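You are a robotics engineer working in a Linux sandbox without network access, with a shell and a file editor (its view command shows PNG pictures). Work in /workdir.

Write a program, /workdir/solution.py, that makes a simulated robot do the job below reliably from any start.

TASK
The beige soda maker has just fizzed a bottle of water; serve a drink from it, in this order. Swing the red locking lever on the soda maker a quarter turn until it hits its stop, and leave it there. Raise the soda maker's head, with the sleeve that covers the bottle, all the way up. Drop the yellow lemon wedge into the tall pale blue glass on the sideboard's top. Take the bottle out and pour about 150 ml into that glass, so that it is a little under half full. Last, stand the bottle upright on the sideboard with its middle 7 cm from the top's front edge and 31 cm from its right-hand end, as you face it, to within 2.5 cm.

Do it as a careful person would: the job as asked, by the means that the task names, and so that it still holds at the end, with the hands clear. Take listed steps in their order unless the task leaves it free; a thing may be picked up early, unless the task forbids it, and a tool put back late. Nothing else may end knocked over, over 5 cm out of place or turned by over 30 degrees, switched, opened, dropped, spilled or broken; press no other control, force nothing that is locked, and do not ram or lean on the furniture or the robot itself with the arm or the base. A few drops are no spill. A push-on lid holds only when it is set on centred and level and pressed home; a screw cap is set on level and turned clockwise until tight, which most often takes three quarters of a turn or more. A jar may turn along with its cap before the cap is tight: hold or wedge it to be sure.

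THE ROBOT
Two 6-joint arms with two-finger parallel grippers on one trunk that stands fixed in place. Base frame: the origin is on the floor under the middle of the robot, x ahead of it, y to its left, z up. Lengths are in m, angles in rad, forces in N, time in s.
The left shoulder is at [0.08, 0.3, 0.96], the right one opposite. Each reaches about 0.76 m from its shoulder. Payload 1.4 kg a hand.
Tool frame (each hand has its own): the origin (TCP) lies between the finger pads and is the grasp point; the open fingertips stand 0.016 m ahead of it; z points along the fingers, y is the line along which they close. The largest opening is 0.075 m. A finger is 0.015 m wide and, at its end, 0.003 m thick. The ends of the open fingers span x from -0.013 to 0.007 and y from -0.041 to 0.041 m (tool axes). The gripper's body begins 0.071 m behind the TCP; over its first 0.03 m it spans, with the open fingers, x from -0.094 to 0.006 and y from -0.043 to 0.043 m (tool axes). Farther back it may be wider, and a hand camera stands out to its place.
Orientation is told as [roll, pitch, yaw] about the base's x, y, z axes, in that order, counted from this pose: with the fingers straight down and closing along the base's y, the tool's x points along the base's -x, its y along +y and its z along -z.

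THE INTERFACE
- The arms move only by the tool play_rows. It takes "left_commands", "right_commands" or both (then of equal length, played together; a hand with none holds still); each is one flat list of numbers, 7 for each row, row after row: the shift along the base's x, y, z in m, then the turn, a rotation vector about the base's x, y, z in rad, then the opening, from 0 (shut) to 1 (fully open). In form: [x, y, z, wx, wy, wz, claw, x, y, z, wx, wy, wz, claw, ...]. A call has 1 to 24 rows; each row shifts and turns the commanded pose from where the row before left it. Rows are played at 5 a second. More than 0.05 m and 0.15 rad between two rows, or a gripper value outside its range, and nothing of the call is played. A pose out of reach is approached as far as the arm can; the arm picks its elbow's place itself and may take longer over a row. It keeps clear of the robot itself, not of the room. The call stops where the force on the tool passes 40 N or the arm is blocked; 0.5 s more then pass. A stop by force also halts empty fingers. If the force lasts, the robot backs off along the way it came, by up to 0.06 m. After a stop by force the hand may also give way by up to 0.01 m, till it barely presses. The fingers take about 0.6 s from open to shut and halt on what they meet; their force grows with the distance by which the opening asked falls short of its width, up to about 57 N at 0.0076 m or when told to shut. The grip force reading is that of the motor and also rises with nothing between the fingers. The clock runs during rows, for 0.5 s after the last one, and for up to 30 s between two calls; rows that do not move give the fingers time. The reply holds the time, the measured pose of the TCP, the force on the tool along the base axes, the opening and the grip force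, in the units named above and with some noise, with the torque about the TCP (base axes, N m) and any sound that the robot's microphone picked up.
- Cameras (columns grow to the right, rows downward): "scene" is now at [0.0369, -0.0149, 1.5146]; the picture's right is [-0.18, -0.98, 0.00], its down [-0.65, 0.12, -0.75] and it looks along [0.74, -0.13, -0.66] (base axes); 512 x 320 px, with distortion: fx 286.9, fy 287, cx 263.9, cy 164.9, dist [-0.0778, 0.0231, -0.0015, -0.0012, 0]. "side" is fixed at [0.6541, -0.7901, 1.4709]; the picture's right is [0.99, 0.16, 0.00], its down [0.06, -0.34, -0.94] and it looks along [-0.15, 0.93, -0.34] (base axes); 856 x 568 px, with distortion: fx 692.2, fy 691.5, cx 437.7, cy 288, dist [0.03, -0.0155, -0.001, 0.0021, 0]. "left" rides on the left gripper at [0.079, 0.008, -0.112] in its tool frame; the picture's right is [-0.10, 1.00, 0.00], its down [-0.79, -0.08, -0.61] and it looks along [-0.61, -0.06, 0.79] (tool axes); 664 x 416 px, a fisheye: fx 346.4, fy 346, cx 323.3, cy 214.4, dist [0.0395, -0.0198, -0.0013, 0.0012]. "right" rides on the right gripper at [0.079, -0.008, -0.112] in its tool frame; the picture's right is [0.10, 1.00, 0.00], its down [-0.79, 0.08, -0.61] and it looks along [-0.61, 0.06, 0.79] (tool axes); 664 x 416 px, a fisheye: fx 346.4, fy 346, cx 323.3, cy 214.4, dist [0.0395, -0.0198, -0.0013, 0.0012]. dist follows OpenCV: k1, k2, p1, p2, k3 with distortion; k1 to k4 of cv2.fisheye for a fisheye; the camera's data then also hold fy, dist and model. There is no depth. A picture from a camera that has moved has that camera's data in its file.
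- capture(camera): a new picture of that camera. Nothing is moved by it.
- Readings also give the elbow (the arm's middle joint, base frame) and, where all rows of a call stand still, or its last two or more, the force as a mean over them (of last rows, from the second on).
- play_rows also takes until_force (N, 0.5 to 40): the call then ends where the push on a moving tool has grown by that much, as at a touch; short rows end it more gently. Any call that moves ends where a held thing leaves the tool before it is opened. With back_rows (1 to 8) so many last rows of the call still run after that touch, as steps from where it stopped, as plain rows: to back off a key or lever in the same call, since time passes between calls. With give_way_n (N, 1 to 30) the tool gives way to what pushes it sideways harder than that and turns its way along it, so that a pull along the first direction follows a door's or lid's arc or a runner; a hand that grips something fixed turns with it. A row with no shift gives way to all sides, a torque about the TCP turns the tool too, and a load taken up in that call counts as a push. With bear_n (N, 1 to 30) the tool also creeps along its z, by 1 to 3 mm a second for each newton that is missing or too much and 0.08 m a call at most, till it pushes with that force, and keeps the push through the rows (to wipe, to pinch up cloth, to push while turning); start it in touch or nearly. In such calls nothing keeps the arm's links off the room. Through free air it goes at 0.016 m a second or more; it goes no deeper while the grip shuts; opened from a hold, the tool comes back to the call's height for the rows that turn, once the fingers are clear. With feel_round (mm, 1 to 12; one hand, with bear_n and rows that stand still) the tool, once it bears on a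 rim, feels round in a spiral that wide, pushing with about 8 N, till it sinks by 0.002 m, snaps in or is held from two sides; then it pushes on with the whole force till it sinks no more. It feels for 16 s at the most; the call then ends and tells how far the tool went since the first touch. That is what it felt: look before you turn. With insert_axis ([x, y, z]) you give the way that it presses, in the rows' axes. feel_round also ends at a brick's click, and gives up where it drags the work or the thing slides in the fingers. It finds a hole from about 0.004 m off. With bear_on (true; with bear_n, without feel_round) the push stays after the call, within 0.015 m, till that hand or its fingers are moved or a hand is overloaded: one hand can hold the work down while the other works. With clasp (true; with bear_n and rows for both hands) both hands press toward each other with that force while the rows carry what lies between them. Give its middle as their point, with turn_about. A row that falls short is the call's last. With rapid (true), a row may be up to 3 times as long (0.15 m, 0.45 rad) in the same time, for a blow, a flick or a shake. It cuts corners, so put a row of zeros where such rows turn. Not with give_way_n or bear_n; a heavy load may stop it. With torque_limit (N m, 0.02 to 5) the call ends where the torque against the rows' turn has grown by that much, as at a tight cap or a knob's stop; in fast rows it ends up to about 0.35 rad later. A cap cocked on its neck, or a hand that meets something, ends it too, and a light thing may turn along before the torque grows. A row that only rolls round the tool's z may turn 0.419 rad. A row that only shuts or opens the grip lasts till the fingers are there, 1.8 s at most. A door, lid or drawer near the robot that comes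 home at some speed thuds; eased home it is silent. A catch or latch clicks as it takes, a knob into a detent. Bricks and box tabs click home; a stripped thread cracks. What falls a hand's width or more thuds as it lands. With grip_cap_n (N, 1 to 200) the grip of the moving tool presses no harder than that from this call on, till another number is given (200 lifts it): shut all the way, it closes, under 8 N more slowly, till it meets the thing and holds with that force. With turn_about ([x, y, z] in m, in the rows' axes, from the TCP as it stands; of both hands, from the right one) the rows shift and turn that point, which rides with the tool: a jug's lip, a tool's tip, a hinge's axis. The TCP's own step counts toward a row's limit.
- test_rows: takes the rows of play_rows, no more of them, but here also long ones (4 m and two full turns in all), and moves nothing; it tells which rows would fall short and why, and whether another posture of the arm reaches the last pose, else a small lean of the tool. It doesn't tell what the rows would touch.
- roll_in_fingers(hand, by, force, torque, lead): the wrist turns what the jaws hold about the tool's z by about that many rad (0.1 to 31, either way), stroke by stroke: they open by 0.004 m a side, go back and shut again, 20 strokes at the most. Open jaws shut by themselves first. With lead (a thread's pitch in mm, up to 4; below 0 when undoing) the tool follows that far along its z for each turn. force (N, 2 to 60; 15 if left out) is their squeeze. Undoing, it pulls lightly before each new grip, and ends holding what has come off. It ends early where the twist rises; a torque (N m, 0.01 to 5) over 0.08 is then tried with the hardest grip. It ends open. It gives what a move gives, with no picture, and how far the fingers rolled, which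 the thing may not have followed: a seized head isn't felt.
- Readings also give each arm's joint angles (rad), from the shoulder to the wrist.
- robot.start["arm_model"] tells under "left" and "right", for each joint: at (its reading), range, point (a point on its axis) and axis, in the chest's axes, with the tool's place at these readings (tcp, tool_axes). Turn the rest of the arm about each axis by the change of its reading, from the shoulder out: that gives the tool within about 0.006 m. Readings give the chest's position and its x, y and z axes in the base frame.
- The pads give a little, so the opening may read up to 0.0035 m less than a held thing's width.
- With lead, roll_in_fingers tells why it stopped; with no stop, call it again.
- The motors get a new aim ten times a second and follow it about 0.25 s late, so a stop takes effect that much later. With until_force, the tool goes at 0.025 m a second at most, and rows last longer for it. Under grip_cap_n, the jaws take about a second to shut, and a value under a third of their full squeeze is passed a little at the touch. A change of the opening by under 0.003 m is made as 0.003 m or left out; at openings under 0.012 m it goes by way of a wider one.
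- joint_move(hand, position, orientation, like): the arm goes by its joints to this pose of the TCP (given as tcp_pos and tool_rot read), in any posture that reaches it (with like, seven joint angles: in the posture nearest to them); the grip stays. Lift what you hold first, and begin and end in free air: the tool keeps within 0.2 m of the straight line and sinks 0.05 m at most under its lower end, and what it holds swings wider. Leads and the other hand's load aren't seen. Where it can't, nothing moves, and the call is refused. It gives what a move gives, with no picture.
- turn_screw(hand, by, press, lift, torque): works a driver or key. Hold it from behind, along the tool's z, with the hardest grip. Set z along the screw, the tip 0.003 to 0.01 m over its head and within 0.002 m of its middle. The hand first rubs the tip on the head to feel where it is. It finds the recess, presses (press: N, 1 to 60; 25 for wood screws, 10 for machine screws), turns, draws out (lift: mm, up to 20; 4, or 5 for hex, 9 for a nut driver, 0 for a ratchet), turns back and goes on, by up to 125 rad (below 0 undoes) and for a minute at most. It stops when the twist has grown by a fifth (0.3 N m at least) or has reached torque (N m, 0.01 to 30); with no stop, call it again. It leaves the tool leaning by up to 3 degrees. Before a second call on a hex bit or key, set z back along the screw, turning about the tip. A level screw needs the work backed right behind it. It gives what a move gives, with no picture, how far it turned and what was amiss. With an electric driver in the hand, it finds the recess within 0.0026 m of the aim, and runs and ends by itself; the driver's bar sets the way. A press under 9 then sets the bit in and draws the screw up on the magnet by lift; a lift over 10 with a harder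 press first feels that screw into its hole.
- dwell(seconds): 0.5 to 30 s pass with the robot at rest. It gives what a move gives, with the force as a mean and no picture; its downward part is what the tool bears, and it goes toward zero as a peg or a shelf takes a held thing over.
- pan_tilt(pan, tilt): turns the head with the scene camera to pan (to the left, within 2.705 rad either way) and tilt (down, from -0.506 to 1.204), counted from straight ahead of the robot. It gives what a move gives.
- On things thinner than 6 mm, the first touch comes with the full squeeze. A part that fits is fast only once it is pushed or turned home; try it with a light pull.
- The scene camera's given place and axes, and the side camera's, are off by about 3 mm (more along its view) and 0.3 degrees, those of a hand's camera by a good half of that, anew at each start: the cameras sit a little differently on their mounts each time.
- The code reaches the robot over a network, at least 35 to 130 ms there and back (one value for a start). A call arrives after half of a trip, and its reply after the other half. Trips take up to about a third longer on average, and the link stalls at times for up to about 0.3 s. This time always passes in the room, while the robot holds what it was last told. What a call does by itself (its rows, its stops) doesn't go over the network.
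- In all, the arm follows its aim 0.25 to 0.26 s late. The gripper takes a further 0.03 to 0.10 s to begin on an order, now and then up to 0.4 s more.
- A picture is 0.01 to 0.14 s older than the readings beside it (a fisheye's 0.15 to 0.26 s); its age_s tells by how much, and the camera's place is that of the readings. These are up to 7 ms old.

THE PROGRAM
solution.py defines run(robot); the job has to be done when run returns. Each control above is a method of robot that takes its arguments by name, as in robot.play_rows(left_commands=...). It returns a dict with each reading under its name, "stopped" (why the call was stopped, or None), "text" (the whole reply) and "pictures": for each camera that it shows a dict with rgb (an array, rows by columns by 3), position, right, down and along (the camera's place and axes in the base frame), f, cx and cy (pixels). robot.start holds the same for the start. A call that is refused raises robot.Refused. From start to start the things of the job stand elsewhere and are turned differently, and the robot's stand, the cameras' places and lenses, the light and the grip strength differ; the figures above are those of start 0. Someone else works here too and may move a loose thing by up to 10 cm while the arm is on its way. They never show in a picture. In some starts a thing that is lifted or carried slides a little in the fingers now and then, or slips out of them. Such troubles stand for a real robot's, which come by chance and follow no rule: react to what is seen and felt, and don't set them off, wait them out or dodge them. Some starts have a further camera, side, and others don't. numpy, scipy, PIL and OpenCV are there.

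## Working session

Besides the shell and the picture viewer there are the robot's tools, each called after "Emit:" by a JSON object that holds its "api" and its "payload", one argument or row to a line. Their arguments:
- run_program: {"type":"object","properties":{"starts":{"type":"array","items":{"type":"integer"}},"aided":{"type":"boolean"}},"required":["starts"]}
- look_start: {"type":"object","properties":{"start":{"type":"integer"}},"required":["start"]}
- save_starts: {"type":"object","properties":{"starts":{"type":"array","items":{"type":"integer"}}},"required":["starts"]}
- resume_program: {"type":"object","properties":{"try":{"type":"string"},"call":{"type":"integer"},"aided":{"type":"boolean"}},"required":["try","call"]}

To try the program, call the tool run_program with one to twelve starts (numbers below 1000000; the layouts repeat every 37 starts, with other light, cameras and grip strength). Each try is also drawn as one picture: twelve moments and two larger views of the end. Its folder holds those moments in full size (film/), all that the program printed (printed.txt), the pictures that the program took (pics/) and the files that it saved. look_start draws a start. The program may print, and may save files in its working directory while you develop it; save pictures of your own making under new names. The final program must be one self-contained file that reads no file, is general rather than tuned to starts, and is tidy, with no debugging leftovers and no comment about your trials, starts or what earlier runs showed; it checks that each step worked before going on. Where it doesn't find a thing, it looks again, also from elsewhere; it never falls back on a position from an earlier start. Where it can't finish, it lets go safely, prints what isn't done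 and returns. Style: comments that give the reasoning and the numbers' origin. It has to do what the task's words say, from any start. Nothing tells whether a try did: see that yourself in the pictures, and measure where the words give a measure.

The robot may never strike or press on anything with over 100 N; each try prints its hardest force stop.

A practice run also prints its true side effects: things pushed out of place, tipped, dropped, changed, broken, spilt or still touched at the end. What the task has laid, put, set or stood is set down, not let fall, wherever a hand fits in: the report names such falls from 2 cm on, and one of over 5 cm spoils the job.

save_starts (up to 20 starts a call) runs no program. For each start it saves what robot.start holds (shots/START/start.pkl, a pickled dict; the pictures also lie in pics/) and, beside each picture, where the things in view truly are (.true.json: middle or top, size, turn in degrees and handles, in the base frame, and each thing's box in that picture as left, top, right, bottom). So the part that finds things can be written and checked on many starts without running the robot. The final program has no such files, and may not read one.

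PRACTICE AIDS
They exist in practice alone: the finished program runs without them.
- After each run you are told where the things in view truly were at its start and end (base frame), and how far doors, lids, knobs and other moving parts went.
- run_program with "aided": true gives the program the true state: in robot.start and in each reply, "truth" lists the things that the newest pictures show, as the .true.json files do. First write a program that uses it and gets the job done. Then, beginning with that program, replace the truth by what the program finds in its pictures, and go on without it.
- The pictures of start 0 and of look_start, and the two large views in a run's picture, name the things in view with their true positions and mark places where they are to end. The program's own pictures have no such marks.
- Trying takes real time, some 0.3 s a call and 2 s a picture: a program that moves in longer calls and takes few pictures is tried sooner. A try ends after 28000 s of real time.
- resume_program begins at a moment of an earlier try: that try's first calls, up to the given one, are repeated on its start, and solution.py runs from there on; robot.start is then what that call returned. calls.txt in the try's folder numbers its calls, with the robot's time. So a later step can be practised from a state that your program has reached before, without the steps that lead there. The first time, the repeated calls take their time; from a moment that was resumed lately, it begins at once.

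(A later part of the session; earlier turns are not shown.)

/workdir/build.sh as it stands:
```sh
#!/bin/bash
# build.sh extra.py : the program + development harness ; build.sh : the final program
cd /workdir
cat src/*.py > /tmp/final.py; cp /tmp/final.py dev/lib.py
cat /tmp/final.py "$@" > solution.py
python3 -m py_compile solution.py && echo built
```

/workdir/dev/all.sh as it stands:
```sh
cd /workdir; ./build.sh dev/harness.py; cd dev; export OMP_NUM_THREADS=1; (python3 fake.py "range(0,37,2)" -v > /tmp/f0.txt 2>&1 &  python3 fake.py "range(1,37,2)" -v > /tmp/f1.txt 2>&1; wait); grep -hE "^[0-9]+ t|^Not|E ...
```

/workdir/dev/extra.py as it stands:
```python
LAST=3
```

```bash
cd /workdir && cat src/50_workplace.py src/55_top.py src/60_maker.py
```

```text
# ---------------------------------------------------------------- the workplace

# How far a hand's camera may be off (m, rad): in a new posture, and a short move after a fix.
FAR_OFF, NEARLY_RIGHT = (0.012, 0.05), (0.005, 0.02)


class Workplace:
    """What is known of the things, and the two arms that work on them."""

    def __init__(self, robot):
        self.robot, self.readings = robot, dict(robot.start)
        self.arms = [Arm(robot, self.readings, side) for side in SIDE]
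        self.parked = set()
        self.head_error = np.zeros(6)
        self.maker = self.maker_at_first = self.top = self.glass = self.filter = None
        self.glass_floor = None      # its colours when the glass was last seen from the head
        self.bottle = None           # its foot, while it stands
        self.grip = None             # how it sits in the hand
        self.slides = 0              # how often it was seen to have slid there
        self.fill = None             # the ml in the bottle
        self.poured = 0.0            # the ml in the glass
        self.lemon_served = False
        self.lift_force = 13.5       # N: the maker's head slides from about 13 N on
        self.nudge_force = 6.5       # N: the maker turns on the top from about 7 N on
        self.plan = self.pick = None  # the plan under way, and the one by which the wedge was picked up
        self.failed = []             # the plans that went wrong in this step

    def holder(self, name):
        return next((arm for arm in self.arms if arm.holds == name), None)

    def other(self, arm):
        return next(other for other in self.arms if other is not arm)

    def bottle_is_inside(self):
        return self.bottle is not None and np.linalg.norm(self.bottle - self.maker.place(BASE_TOP * UP)) < 0.005

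    def under(self, point):
        """The spot under the point, on the maker's base or else on the top."""
        spot = point * [1, 1, 0] + TOP * UP
        return spot + (BASE_TOP - TOP) * UP * (distance_to(self.maker.body_blocks()[:1], spot + 0.005 * UP) < 0)

    # ------------------------------------------------------------ looking from the head

    def picture(self, camera="scene"):
        view = View(self.robot.capture(camera=camera)["pictures"][camera])
        if camera == "scene":
            view.correct(self.head_error[:3], turn(self.head_error[3:]))
        for arm in self.arms:
            arm.hide_in(view)
        return view

    def look_for(self, name, finder):
        """What the finder makes of a picture; if need be with the arms away, the head turned, or from the side."""
        found = finder(self.picture())
        if found is None:
            self.park(*self.arms)
            found = finder(self.picture())
        pan, tilt = self.readings["head pan, tilt"]
        turns = 0
        for left, down in ((0.35, 0), (-0.35, 0), (0, 0.25), (0.8, 0), (-0.8, 0)):
            if found is None:
                self.robot.pan_tilt(pan=pan + left, tilt=min(tilt + down, 1.2))
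                found, turns = finder(self.picture()), turns + 1
        if turns and self.maker:
            self.robot.pan_tilt(pan=pan, tilt=tilt)
        if found is None and "side" in self.robot.start["pictures"]:
            found = finder(self.picture("side"))
        if found is None:
            raise Trouble(f"{name} isn't to be seen")
        return found

    def survey(self):
        self.maker, self.head_error = self.look_for("the soda maker", find_maker)
        self.maker_at_first, self.bottle = self.maker.changed(), self.maker.place(BASE_TOP * UP)
        self.top = self.look_for("the sideboard's corner", lambda view: find_top(view, self.maker))
        self.locate_glass()
        self.filter = find_near(self.picture(), FILTER, self.maker.place([0.08, 0.24, TOP]), 0.08)

    def is_free(self, spots):
        """Which spots lie on the top, in front of or beside the maker, where a loose thing may be."""
        (a, b, _), (depth, along_top, _) = self.maker.local(spots).T, self.top.local(spots).T
        return (depth > 0) & (depth < TOP_DEPTH) & (along_top > 0) & (b < 0.5) & ((np.abs(b) > 0.07) | (a < -0.07))

    def locate_glass(self):
        steps = np.arange(0.03, 1.0, 0.008)
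        spots = self.top.place([[a, b, 0] for a in steps[steps < TOP_DEPTH] for b in steps])
        a, b, _ = self.maker.local(spots).T
        spots = spots[self.is_free(spots) & ((b < 0) | (a < -0.09))]  # the water filter on the left is blue, too

        def finder(view):
            foot = find_glass(view, spots)
            return None if foot is None else (foot, floor_colours(view, foot))

        last, self.glass = self.glass, None
        try:
            last, self.glass_floor = self.look_for("the glass", finder)
        finally:
            self.glass = last

    def locate_maker(self):
        """Pushes shuffle the maker by some millimetres, and the bottle in it."""
        inside = self.bottle_is_inside()

        def finder(view):
            steps = np.array(list(itertools.product((0, -0.015, 0.015), (0,), (0, 0.1, -0.1, -0.2, -0.3))))
            fit = seek(view, lambda x: self.maker.changed(x=x[0], y=x[1], yaw=x[2]).solids(inside),
                       np.r_[self.maker.origin[:2], self.maker.yaw] + steps, np.array([0.02, 0.02, 0.15]), 40)
            return fit.x if fit.score > GOOD_FIT and len(fit.hits) > 100 else None

        x, y, yaw = self.look_for("the soda maker", finder)
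        self.maker = self.maker.changed(x=x, y=y, yaw=yaw)
        if inside:
            self.bottle = self.maker.place(BASE_TOP * UP)

    def read_lever(self):
        """The head's camera reads it to within 8 degrees. That tells a lever gone astray, but not one at its stop."""
        fit = fit_moving(self.picture(), self.maker, "lever", *HEAD_CAMERA_ERROR[2:4])
        if min(fit.score, fit.part("flag")) > GOOD_FIT + 0.1 and abs(fit.x[6] - self.maker.lever) > deg(13):
            self.maker.lever = float(np.clip(fit.x[6], 0, deg(80)))

    def locate_bottle(self):
        """It is sought where it was let go, and then as far off as someone may have moved it."""
        def finder(view):
            for within, z in itertools.product((0.04, 0.11), {self.bottle[2]: 0, TOP: 0}):
                foot = find_near(view, BOTTLE, self.bottle * [1, 1, 0] + z * UP, within)
                if foot is not None and self.under(foot)[2] == z and self.top.local(foot)[:2].min() > 0:
                    if distance_to(self.blocks("bottle", "top", "base"), foot + 0.01 * UP) > BOTTLE_R / 2:
                        return under_neck(view, foot)
            return None

        self.bottle = self.look_for("the bottle", finder)

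    def look_round(self):
        """With the empty hands out of the way, see anew how the maker and the glass stand."""
        self.park(*(arm for arm in self.arms if not arm.holds))
        self.locate_maker()
        self.read_lever()
        self.locate_glass()

    # ------------------------------------------------------------ moving

    def blocks(self, *without):
        """What the arms keep clear of. Until the glass is found, it may stand anywhere ahead."""
        maker, top, parts = self.maker, self.top, {}
        if maker:
            base, *body = maker.body_blocks()
            parts.update(base=[base], body=body, head=maker.head_blocks(), lever=maker.lever_blocks())
            # Other appliances stand to its left. If the nearest, a water filter with a tap, isn't seen, room is left.
            parts["others"] = [block(maker.place([0.22, 1.165, 0]), maker.yaw, 0.25, 1.0, 0, 1.3)]
        if self.filter is not None:
            tap = self.filter - 0.1 * heading(maker.yaw)
            parts["others"] = [post(self.filter, 0.09, TOP, 1.23), block(tap, maker.yaw, 0.035, 0.02, 0.98, 1.07)]
        if top:
            parts["top"] = [block(top.place([0.5, 1.0, 0]), top.yaw, 0.5, 1.0, 0, TOP)]
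            parts["wall"] = [block(top.place([TOP_DEPTH + 0.5, 0, 0]), top.yaw, 0.5, 3.0, 0, 3.0)]
            far_left = top.local(maker.origin)[1] + 1.4
            parts["others"].append(block(top.place([0.6, far_left, 0]), top.yaw, 0.5, 1.0, 0, 1.3))
        if self.bottle is not None:
            parts["bottle"] = bottle_blocks(self.bottle)
        parts["glass"] = [block([2.3, 0], 0, 2.0, 3.0, 0, RIM - 0.03) if self.glass is None
                          else post(self.glass, GLASS_R + 0.004, TOP, RIM)]
        return [row for name, rows in parts.items() if name not in without for row in rows]

    def choose(self, plans, room, **options):
        """The best plan, or None. One that is much like a plan that went wrong costs more."""
        for old, plan in itertools.product(self.failed, plans):
            if plan.arm is old.arm:
                plan.cost += 0.3 * np.exp(-np.linalg.norm(plan.poses[0][1] - old.poses[0][1]) / 0.3)
        return best_plan(plans, room, **options)

    def travel(self, arm, pose, gap=None):
        """Take one hand to a pose in free air. The other waits aside, so that the two never meet."""
        self.park(self.other(arm))
        self.go(arm, pose, gap)

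    def go(self, arm, pose, gap=None):
        self.parked.discard(arm)
        way = find_way(arm, arm.meant(), pose, max(arm.gap(), gap or 0), self.blocks())
        if way is None:
            raise Trouble(f"the {arm.side} hand has no clear way")
        if gap is not None:
            arm.opening = gap / FULL_GAP
        if arm.holds == "bottle":
            arm.carry(thinned(arm.meant(), way))
        else:
            arm.follow(way, 0.2, rest=1)

    def park(self, *arms):
        """Draw these arms in above the things, and swing them out of the head's view."""
        for arm in arms:
            if arm not in self.parked:
                p, R = arm.meant()
                if p[2] < TOP + 0.05 and arm.spare([(p + 0.05 * UP, R)])[0] > 0.004:
                    arm.follow([(p + 0.05 * UP, R)], 0.2)
                ahead = bearing(arm.side, self.maker.origin) if self.maker else 0.0
                swing = np.clip(ahead + SIDE[arm.side] * deg(70), deg(-80), deg(80))
                height, pitch = (1.27, GRIP_PITCH) if arm.holds == "bottle" else (1.12, -0.3)
                self.go(arm, (mount(arm.side) * [1, 1, 0] + 0.36 * heading(swing) + height * UP, aim(swing, pitch)))
                self.parked.add(arm)

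    def back_off(self):
        """After trouble, give up what has slipped out, and take each empty hand out the way it came."""
        for arm in self.arms:
            if arm.has_lost_it():
                if arm.holds == "bottle":
                    self.bottle = self.under(arm.pose()[0])
                arm.let_go(0.04)
            if arm not in self.parked and arm.holds != "bottle":
                if not arm.holds and arm.opening == 0 and arm.gap() > 0.007:
                    arm.let_go(FULL_GAP)
                pose = arm.pose()
                tight = clearance(arm.side, [pose], arm.balls(arm.gap()), self.blocks())[0] < 0.03
                arm.follow([backed(pose, 0.08 * tight)], 0.06, push=0 * UP)

    # ------------------------------------------------------------ looking from the hands

    def fix(self, arm, off=NEARLY_RIGHT, least=GOOD_FIT):
        """Correct the arm by a picture of the maker. Returns whether that was made out."""
        view = arm.look()
        fit = camera_error(view, self.maker.solids(self.bottle_is_inside()), *off)
        if fit.score < least or len(fit.hits) < 60:
            return False
        arm.learn(view, fit.x)
        return True

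    def fix_by_glass(self, arm, off):
        """Correct the arm by the glass. That alone tells little of the camera's turn, so the maker counts at first."""
        view, before, glass = arm.look(), arm.pose()[0], moved({**GLASS, **GLASS_INSIDE}, self.glass)
        rough = camera_error(view, {**self.maker.solids(self.bottle_is_inside()), **glass}, *off)
        fit = slight_error(view, glass, rough.x)
        with arm.on_trial():
            arm.learn(view, fit.x)
            # A correction that is too large for the arm means that the glass was moved.
            if min(rough.score, fit.score) < 0.9 * FAIR_FIT or np.linalg.norm(arm.pose()[0] - before) > 2 * off[0] + 0.012:
                raise Trouble("the glass isn't where it was seen")

    def measure(self, arm, name, expected, off=NEARLY_RIGHT):
        """Correct the arm, and read the maker's lever or lift. Returns the reading and its uncertainty.

        From close by, the head may hide the part. So a second look is taken from farther back."""
        parts, values = MOVING[name]
        for back in (0, 0.07):
            if back:
                arm.follow([backed(arm.meant(), back, 0.4)], 0.08, rest=1)
            view = arm.look()
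            for off in {off: 0, FAR_OFF: 0}:
                fit = fit_moving(view, self.maker.changed(**{name: expected}), name, *off)
                if fit.score > GOOD_FIT and fit.part(parts[0]) > 0.35:
                    arm.learn(view, fit.x)
                    return float(np.clip(fit.x[6], 0, values[-1])), fit.error[6]
        raise Trouble(f"the maker's {name} can't be made out")

    def stand_off(self, plan):
        """Take the hand to where it points at the plan's first pose, and an error of 0.04 m does no harm."""
        poses = [plan.backed(by) for by in (0.06, 0.08, 0.1, 0.12, 0.15)]
        gaps = np.minimum(plan.gaps(self.blocks(), poses), 0.04)
        self.plan = plan
        self.travel(plan.arm, poses[gaps.argmax()], plan.gap)

    def check_reach(self, plan):
        """Correcting an arm may show that it doesn't get as far as planned."""
        if plan.arm.spare(plan.poses).min() < min(plan.spare / 2, 0.004):
            self.plan = None  # the plan wasn't at fault
            raise Trouble(f"the {plan.arm.side} arm is shorter than it reads")

    def approach(self, plan):
        """Take the hand to the plan's first pose. The arm is corrected far off, and again 0.03 m short of it."""
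        arm = plan.arm
        self.stand_off(plan)
        if not self.fix(arm, FAR_OFF):
            raise Trouble(f"the {arm.side} hand can't make out the maker")
        self.check_reach(plan)
        arm.follow([plan.backed(0.03)], 0.07)
        arm.trim(0.003)
        self.fix(arm)
        arm.follow([plan.poses[0]], 0.04)
        arm.trim(0.0012)


# ---------------------------------------------------------------- fingertips on the sideboard's top

def lowest_tip(R, gap):
    """The middle of the fingertips' lowest corners, in the tool frame."""
    corners = np.vstack([finger_points(gap, sign, [0.016]) for sign in (1, -1)])
    return np.average(corners, 0, np.exp(-corners @ R[2] / 0.0005))


def over(pose):
    """From where a hand comes down to that pose: above it, and a little back, which keeps it in reach."""
    return pose[0] + 0.06 * UP - 0.04 * pose[1][:, 2] * [1, 1, 0], pose[1]


def room_on_top(work, plan):
    """The fingers alone may touch the top."""
    balls = plan.arm.balls(plan.gap)
    over_top = gaps_to(work.blocks("bottle", "base", "glass"), plan.poses, balls[balls[:, 2] < -0.03]).min()
    way_in = [(plan.poses[0][0] + 0.03 * UP, plan.poses[0][1])]
    return min(over_top, plan.gaps(work.blocks("top"), way_in + plan.poses).min()) - 0.004


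def face_maker(work, arm, near):
    """Pointing down, a hand's camera sees too little of the maker. So it looks at that first, from close by."""
    column, ahead, plans = work.maker.place([0.05, 0, 0]), bearing(arm.side, near), []
    for way, back, up, off in itertools.product((level(column - near), heading(ahead)), (0.03, 0.07, 0.12, 0.18),
                                                (0.04, 0.08, 0.13), deg(np.arange(-50, 51, 10))):
        p = near + up * UP - back * way
        askance = wrap(ahead + off - azimuth(column - p))
        plans.append(Plan(arm, FULL_GAP, [(p, aim(ahead + off, deg(-30)))], askance ** 2 + 2 * (up + back)))
    blocks = work.blocks()
    plan = best_plan(plans, lambda plan: plan.gaps(blocks).min() - 0.03, 0.01)
    if plan:
        work.travel(arm, plan.poses[0], FULL_GAP)
        work.fix(arm, FAR_OFF, least=FAIR_FIT)


def hover(work, plan):
    """Take the hand, corrected by the maker, over the plan's first pose."""
    (p, R), work.plan = plan.poses[0], plan
    face_maker(work, plan.arm, backed((p + 0.06 * UP, R), 0.05)[0])
    work.check_reach(plan)
    work.travel(plan.arm, over((p, R)), plan.gap)


def touch_down(arm, pose):
    """Lower the fingertips until the top holds them back, which shows as a lag behind their goal."""
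    for depth in (0.007, 0.012, 0.017, 0.023, 0.029, 0.035, 0.041):
        arm.follow([(pose[0] - depth * UP, pose[1])], 0.05, rest=1)
        lag = -arm.miss()[0][2]
        if lag > 0.004:
            return pose[0] - (depth - lag) * UP, pose[1]
    raise Trouble("the fingers don't meet the top")


# ---------------------------------------------------------------- a maker that stands too far back
# The fingertips nudge the front of its base to the left. It turns about its back edge, 0.19 m from them, which
# brings the lever 0.025 m nearer. That is within the 30 degrees and 0.05 m by which a thing may end out of place.

NUDGE = deg(16)


def plan_nudge(work):
    """The shut fingers' flat edge, on the camera's side, faces the base and comes down 0.015 m beside it."""
    spot, left, plans = work.maker.place([-0.025, -0.08, TOP]), heading(work.maker.yaw + QUARTER), []
    for arm, off, pitch, roll in itertools.product(work.arms, deg(np.arange(-40, 41, 10)), deg([-70, -55, -42]),
                                                   deg([-90, -75, 75, 90])):
        R = aim(bearing(arm.side, spot) + off, pitch, roll)
        if R[:, 0] @ left > 0.8:
            tip = lowest_tip(R, 0)
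            pose = (spot - R @ tip - 0.007 * left, R)
            plans.append(Plan(arm, 0, [pose, over(pose)], 0.3 * abs(off) + 3 * (1 - R[:, 0] @ left), tip=tip))
    return work.choose(plans, lambda plan: room_on_top(work, plan), wanted=0.01, least_spare=0.02)


def nudge_maker(work, part):
    """The soft arm trails its goal by 0.008 m for each newton that the push lacks, so the next go is that much firmer."""
    first, plan = work.maker_at_first, plan_nudge(work)
    to_go = NUDGE - (first.yaw - work.maker.yaw)
    if not plan or to_go < deg(3) or np.linalg.norm(work.maker.origin - first.origin) > 0.036:
        raise Trouble(f"no hand gets at the {part}")
    arm, (p, R), way = plan.arm, plan.poses[0], heading(work.maker.yaw + deg(110))
    hover(work, plan)
    work.fix(arm)
    arm.follow([(p + 0.025 * UP, R)], 0.08)
    arm.trim(0.002)
    p, R = touch_down(arm, (p, R))
    p, arm.push_at = p + 0.015 * heading(work.maker.yaw + QUARTER), plan.tip
    rows = [row for push in (-UP, work.nudge_force * way - UP) for row in arm.rows_through([(p, R)], 0.05, push)]
    rows += arm.rows_through([(p + 0.19 * to_go * way, R)], 0.05) + [STILL] * 2
    arm.play(rows + arm.rows_through([(p - 0.01 * way, R)], 0.15, 0 * UP))
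    arm.follow([(p - 0.01 * way + 0.03 * UP, R), over((p - 0.01 * way, R))], 0.08)
    work.look_round()
    work.nudge_force += 0.19 * max(NUDGE - (first.yaw - work.maker.yaw), 0) / 0.008


# ---------------------------------------------------------------- the lever
# A fingertip pushes the flag round. It takes about 0.05 N m.

QUARTER, LEVER_TORQUE = np.pi / 2, 0.05


def lever_stroke(arm, maker, R, gap, finger, radius, end, dip, cost):
    """The tip pushes the flag's long end away (radius above 0), or sweeps its short end aside (below 0).

    The tip's innermost corner keeps that radius, and its lowest one dips that far below the flag's top.
    None if another part of the finger would touch near the shaft."""
    skin = np.vstack([finger_points(gap, sign, np.arange(0.016, -0.04, -0.004), 4)
                      for sign in ((1, -1) if gap == 0 else (finger,))])
    tip, skin = skin[skin[:, 2] > 0.015] @ R.T, skin @ R.T
    height = tip[:, 2].min() + dip - 0.012
    skin = skin[np.abs(skin[:, 2] - height) < 0.013]
    angles = np.linspace(min(maker.lever, end - 0.2), end, 6)
    ways = np.sign(radius) * about(2, maker.yaw + angles)[:, :, 0]
    outward = np.cross(ways, UP)
    shift = abs(radius) - (tip @ outward.T).min(0)
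    radii = skin @ outward.T + shift
    ahead = np.where(np.abs(np.sign(radius) * radii - 0.006) < 0.026, skin @ ways.T, -1.0)  # beside the flag
    touch = np.average(radii, 0, np.exp((ahead - ahead.max(0)) / 0.001))
    if touch.min() < 0.7 * abs(radius):
        return None
    places = maker.place(PIVOT) - height * UP + shift[:, None] * outward - (ahead.max(0) + 0.004)[:, None] * ways
    places = [places[0] - 0.007 * ways[0], *places, places[-1] - 0.009 * ways[-1]]
    return Plan(arm, gap, [(p, R) for p in places], cost, rise=0.2, angles=angles, tip=tip.mean(0) @ R,
                pushes=LEVER_TORQUE / np.minimum(touch, 0.025)[:, None] * ways)


def lever_plans(work, tight):
    """Where the hand doesn't get all the way round the long end, the short end has to finish the turn."""
    maker, plans, step = work.maker, [], 1 if tight else 2
    pivot = maker.place(PIVOT)
    strokes = [(0.019, 90, 0.01, 0.0), (0.014, 90, 0.01, 0.25)]  # radius, end, dip and cost
    if maker.lever < deg(42):
        strokes += [(0.019, 62, 0.01, 0.5), (0.019, 52, 0.01, 0.6), (0.014, 52, 0.01, 0.75)]
        strokes += [(0.011, 48, 0.007, 1.1)] * tight
    else:
        strokes += [(-0.010, 90, 0.01, 0.1)] + [(-0.010, 90, 0.007, 0.35), (-0.013, 90, 0.007, 0.7)] * tight
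    for arm, off, pitch, roll in itertools.product(work.arms, deg(np.arange(-30, 41, 5 * step)),
                                                   deg(np.arange(0, 28, 4.5 * step)), deg(np.arange(-90, 91, 15 * step))):
        R = aim(bearing(arm.side, pivot) + off, pitch, roll)
        if arm.spare([(pivot - 0.045 * R[:, 2], R)])[0] > 0:
            awkward = 0.1 * abs(off) + 0.2 * pitch
            plans += [lever_stroke(arm, maker, R, gap, finger, radius, deg(end), dip, cost + awkward + gap)
                      for gap, finger in ((0, 1), (FULL_GAP, 1), (FULL_GAP, -1)) for radius, end, dip, cost in strokes]
    return [plan for plan in plans if plan]


def plan_lever(work):
    """At the end of the arms' reach, more postures are tried, and smaller holds on the flag."""
    blocks = work.blocks("lever")

    def room(plan):
        stroke, balls = plan.poses[1:-1], plan.arm.balls(plan.gap)
        least = plan.gaps(blocks, stroke).min()
        if least > 0:
            passing = [(plan.angles[k], [plan.backed(by, k) for by in (0, 0.015, 0.03)], balls) for k in (0, -1)]
            passing += [(angle, [pose], balls[balls[:, 2] < 0]) for angle, pose in zip(plan.angles, stroke)]
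            for angle, poses, own in passing:
                least = min(least, gaps_to(work.maker.changed(lever=angle).lever_blocks(), poses, own).min() + 0.004)
            least = min(least, plan.way_in(blocks), plan.way_in(blocks, -1))
        return least

    plan = work.choose(lever_plans(work, False), room, least_spare=0.012)
    return plan if plan and plan.cost < 1.2 else work.choose(lever_plans(work, True), room, least_spare=0.001)


def swing_lever(work):
    plan = plan_lever(work)
    if not plan:
        return nudge_maker(work, "lever")
    work.approach(plan)
    arm, (_, *stroke, after), end = plan.arm, plan.poses, plan.angles[-1]
    arm.push_at, rows = plan.tip, []
    for (p, R), push in zip(stroke, plan.pushes):
        rows += arm.rows_through([(p, R)], 0.04, push)
    if end == QUARTER:  # a little farther and 1.5 N harder, to be sure of the stop
        rows += arm.rows_through([(p + 0.002 * unit(push), R)], 0.04, push + 1.5 * unit(push)) + [STILL] * 2
    arm.play(rows + arm.rows_through([(p, R)], 0.04, 0 * UP) + arm.rows_through([after], 0.04) + [STILL])
    arm.follow([plan.backed(0.07, -1)], 0.08, rest=1)
    angle, doubt = work.measure(arm, "lever", end)
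    work.maker.lever = QUARTER if end == QUARTER and is_at_stop(angle, doubt) else min(angle, deg(80))
    if work.maker.lever < end - deg(9):
        raise Trouble("the lever didn't go far enough")


def is_at_stop(angle, doubt):
    return angle > QUARTER - deg(3) - min(2 * doubt, deg(10))


# ---------------------------------------------------------------- the head
# It sticks at the bottom harder than the soft wrist can lift, and a harder pull would tip the maker.
# So the fingers first squeeze it up against the open latch. From there a finger under its tab lifts it.

LOOSE = 0.008  # from this lift on, it sticks no more


def plan_squeeze(work):
    """The upper finger has to lie over the latch, the lower under the head, and neither near the fizz button.

    They close upright: on a slant, they would drag the latch along, and the lever off its stop."""
    maker, plans = work.maker, []
    latch = maker.place([[a, PIVOT[1], LATCH_TOP] for a in (0.013, 0.02, 0.027)])
    underside = maker.place([[a, -0.031, HEAD_UNDERSIDE] for a in np.arange(-0.02, 0.04, 0.005)])
    tips = maker.place([[a, b, (LATCH_TOP + HEAD_UNDERSIDE) / 2] for a in np.arange(0.01, 0.055, 0.003)
                        for b in np.arange(-0.044, -0.015, 0.002)])
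    button = post(maker.place([0.005, 0, 0]), 0.022, 1.15, 1.2)  # with the way that it rises
    near = [button, maker.lever_blocks()[0], post(maker.origin, 0.0233, 1.08, 1.13), *maker.body_blocks()[1:]]
    fingers = np.vstack([finger_points(gap, sign, [0.016, 0.002, -0.012, -0.03], 3)
                         for gap in (FULL_GAP, 0.056) for sign in (1, -1)])
    for yaw, roll in itertools.product(deg(np.arange(-10, 91, 5)), (QUARTER, -QUARTER)):
        R = aim(maker.yaw + yaw, 0, roll)
        P = tips - 0.016 * R[:, 2]
        hold = np.min([inside_finger((spots - P[:, None]) @ R).max(1) for spots in (latch, underside)], 0)
        margin = np.minimum(hold, distance_to(near, P[:, None] + fingers @ R.T).min(1) - 0.001)
        if margin.max() > 0:
            cost = np.exp(-margin.max() / 0.004)
            plans += [Plan(arm, FULL_GAP, [(P[margin.argmax()], R)], cost, margin=margin.max()) for arm in work.arms]
    blocks = work.blocks()
    return work.choose(plans, lambda plan: plan.way_in(blocks), wanted=0.003)


def squeeze_head(work):
    plan = plan_squeeze(work)
    if not plan:
        return nudge_maker(work, "maker's head")
    work.approach(plan)
    arm, (p, R) = plan.arm, plan.poses[0]
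    # The jaws stop at 0.058 m while it sticks, and at the head's own 0.042 m once it has come loose.
    for force in (28, 40, 55):
        arm.set_gap(0, grip_cap_n=force)
        arm.play([STILL] * 4)
        if arm.gap() < 0.052:
            break
    lift = float(np.clip(0.056 - arm.gap(), 0, 0.015))
    # Should the upper finger rub on the latch as it lets go, then the way that keeps the lever at its stop.
    p = p + lift / 2 * UP - 0.008 * heading(work.maker.yaw + QUARTER)
    arm.follow([(p, R)], 0.05)
    arm.let_go(FULL_GAP)
    arm.follow([backed((p, R), 0.07)], 0.07, rest=1)
    work.maker.lift = lift
    work.maker.lift = work.measure(arm, "lift", lift)[0]
    if work.maker.lift < LOOSE:
        raise Trouble("the maker's head didn't come loose")
    with contextlib.suppress(Trouble):  # from here the flag may be hard to make out
        angle, doubt = work.measure(arm, "lever", QUARTER)
        if not is_at_stop(angle, doubt):
            work.maker.lever = min(angle, deg(80))


def plan_lift(work):
    """With the hand on its side, the lower fingertip goes under the tab."""
    maker, plans = work.maker, []
    for arm, yaw, pitch, roll in itertools.product(work.arms, deg(np.arange(-40, 41, 10)), deg([0, 10]), deg([90, -90])):
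        R = aim(maker.yaw + yaw, pitch, roll)
        tip = np.array([-0.003, -np.sign(R[2, 1]) * FULL_GAP / 2, 0.016])
        poses = [(maker.place([-0.056 - 0.006 * abs(np.sin(yaw)), 0, TAB_UNDERSIDE + lift]) - R @ tip, R)
                 for lift in (maker.lift - 0.011, maker.lift, HEAD_TRAVEL)]
        plans.append(Plan(arm, FULL_GAP, poses, 0.4 * yaw ** 2 + 0.3 * pitch, tip=tip))
    low, high = work.blocks(), work.blocks("head")
    return work.choose(plans, lambda plan: min(plan.way_in(low), plan.gaps(high, between(*plan.poses[1:], 0.035)).min()),
                       wanted=0.003, least_spare=0.012)


def lift_head(work):
    plan = plan_lift(work)
    if not plan:
        raise Trouble("no hand gets under the maker's tab")
    work.approach(plan)
    arm, (_, under, (top, R)) = plan.arm, plan.poses
    arm.push_at, arm.heard = plan.tip - [0, 0, 0.008], ""
    # The push bends the arm by some 0.14 m. It is built up and taken off within one call, since the
    # robot would take the arm for blocked. Once moving, the head runs some 0.02 m ahead of the hand.
    end = max(top[2] - 0.02, under[0][2] + 0.005) * UP + top * [1, 1, 0]
    rows = arm.rows_through([under], 0.2, work.lift_force * UP) + arm.rows_through([(end, R)], 0.06) + [STILL] * 2
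    work.lift_force += 1.2  # for the next go, should this one fall short
    arm.play(rows + arm.rows_through([(end - 0.01 * UP, R)], 0.2, 0 * UP) + [STILL])
    p = arm.meant()[0] - max(arm.miss()[0][2], 0) * UP
    work.maker.lift = HEAD_TRAVEL if "click" in arm.heard else work.maker.lift + max(p[2] - under[0][2], 0)
    arm.follow([(p, R), backed((p, R), 0.09)], 0.08, rest=1)
    work.maker.lift = work.measure(arm, "lift", work.maker.lift, FAR_OFF)[0]
    if work.maker.lift < HEAD_TRAVEL - 0.005:
        raise Trouble("the maker's head didn't go all the way up")
    work.maker.lift = HEAD_TRAVEL
    work.look_round()
```

```bash
cd /workdir && : > dev/extra.py && ./build.sh dev/harness.py && (time bash dev/all.sh 2>&1 | grep -v "Not done" | cut -c1-200)
```

```text
built
built
0 t 217 cpu 11 swing:28 swing:49 squee:75 lift_:103 serve:135 pour_:192 put_b:217 
1 t 180 cpu 9 swing:30 squee:56 lift_:83 serve:116 pour_:165 put_b:180 
2 t 202 cpu 11 swing:27 swing:45 squee:68 lift_:90 serve:124 pour_:180 put_b:202 
3 t 206 cpu 11 swing:27 swing:46 squee:68 lift_:91 serve:124 pour_:182 put_b:206 
4 t 187 cpu 8 swing:29 squee:49 lift_:78 serve:109 pour_:164 put_b:187 
5 t 178 cpu 7 swing:28 squee:50 lift_:79 serve:111 pour_:161 put_b:178 
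6 t 199 cpu 7 swing:28 squee:50 lift_:79 serve:112 pour_:169 put_b:199 
7 t 182 cpu 8 swing:29 squee:55 lift_:82 serve:116 pour_:165 put_b:182 
8 t 195 cpu 8 swing:29 squee:51 lift_:81 serve:116 pour_:171 put_b:195 
9 t 206 cpu 10 swing:26 swing:45 squee:67 lift_:90 serve:127 pour_:184 put_b:206 
10 t 185 cpu 6 swing:28 squee:52 lift_:80 serve:113 pour_:166 put_b:185 
11 t 263 cpu 57 swing:52 swing:97 squee:119 lift_:148 serve:181 pour_:240 put_b:263 
12 t 184 cpu 8 swing:30 squee:54 lift_:85 serve:118 pour_:167 put_b:184 
13 t 233 cpu 25 swing:45 swing:64 squee:86 lift_:114 serve:150 pour_:209 put_b:233 
14 t 186 cpu 5 swing:26 squee:47 lift_:74 serve:104 pour_:160 put_b:186 
15 t 200 cpu 6 swing:28 squee:49 lift_:78 serve:110 pour_:170 put_b:200 
16 t 195 cpu 7 swing:28 squee:50 lift_:79 serve:112 pour_:169 put_b:195 
17 t 190 cpu 6 swing:28 squee:48 lift_:75 serve:107 pour_:164 put_b:190 
18 t 191 cpu 11 swing:28 swing:46 squee:69 lift_:91 serve:122 pour_:175 put_b:191 
19 t 219 cpu 11 swing:28 swing:49 squee:76 lift_:104 serve:138 pour_:196 put_b:219 
20 t 183 cpu 5 swing:26 squee:46 lift_:72 serve:103 pour_:159 put_b:183 
21 t 179 cpu 9 swing:30 squee:52 lift_:82 serve:115 pour_:165 put_b:179 
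22 t 194 cpu 7 swing:28 squee:53 lift_:82 serve:114 pour_:171 put_b:194 
23 t 194 cpu 7 swing:28 squee:50 lift_:78 serve:110 pour_:168 put_b:194 
24 t 198 cpu 10 swing:30 squee:56 lift_:83 serve:119 pour_:176 put_b:198 
25 t 180 cpu 6 swing:28 squee:48 lift_:75 serve:110 pour_:162 put_b:180 
26 t 236 cpu 11 swing:27 swing:46 squee:68 lift_:90 serve:123 serve:153 pour_:212 put_b:236 
27 t 219 cpu 14 swing:35 swing:54 squee:75 lift_:104 serve:137 pour_:196 put_b:219 
28 t 188 cpu 6 swing:27 squee:49 lift_:78 serve:110 pour_:168 put_b:188 
29 t 173 cpu 4 swing:26 squee:48 lift_:76 serve:109 pour_:158 put_b:173 
30 t 180 cpu 6 swing:28 squee:53 lift_:79 serve:112 pour_:162 put_b:180 
31 t 191 cpu 4 swing:27 squee:50 lift_:78 serve:109 pour_:168 put_b:191 
32 t 179 cpu 7 swing:28 squee:50 lift_:78 serve:110 pour_:161 put_b:179 
33 t 194 cpu 5 swing:27 squee:49 lift_:79 serve:113 pour_:170 put_b:194 
34 t 180 cpu 9 swing:29 squee:55 lift_:83 serve:115 pour_:164 put_b:180 
35 t 175 cpu 4 swing:27 squee:49 lift_:79 serve:110 pour_:159 put_b:175 
36 t 186 cpu 6 swing:27 squee:49 lift_:71 serve:104 pour_:163 put_b:186 
real	3m58.441s
user	6m40.979s
sys	0m3.346s
```

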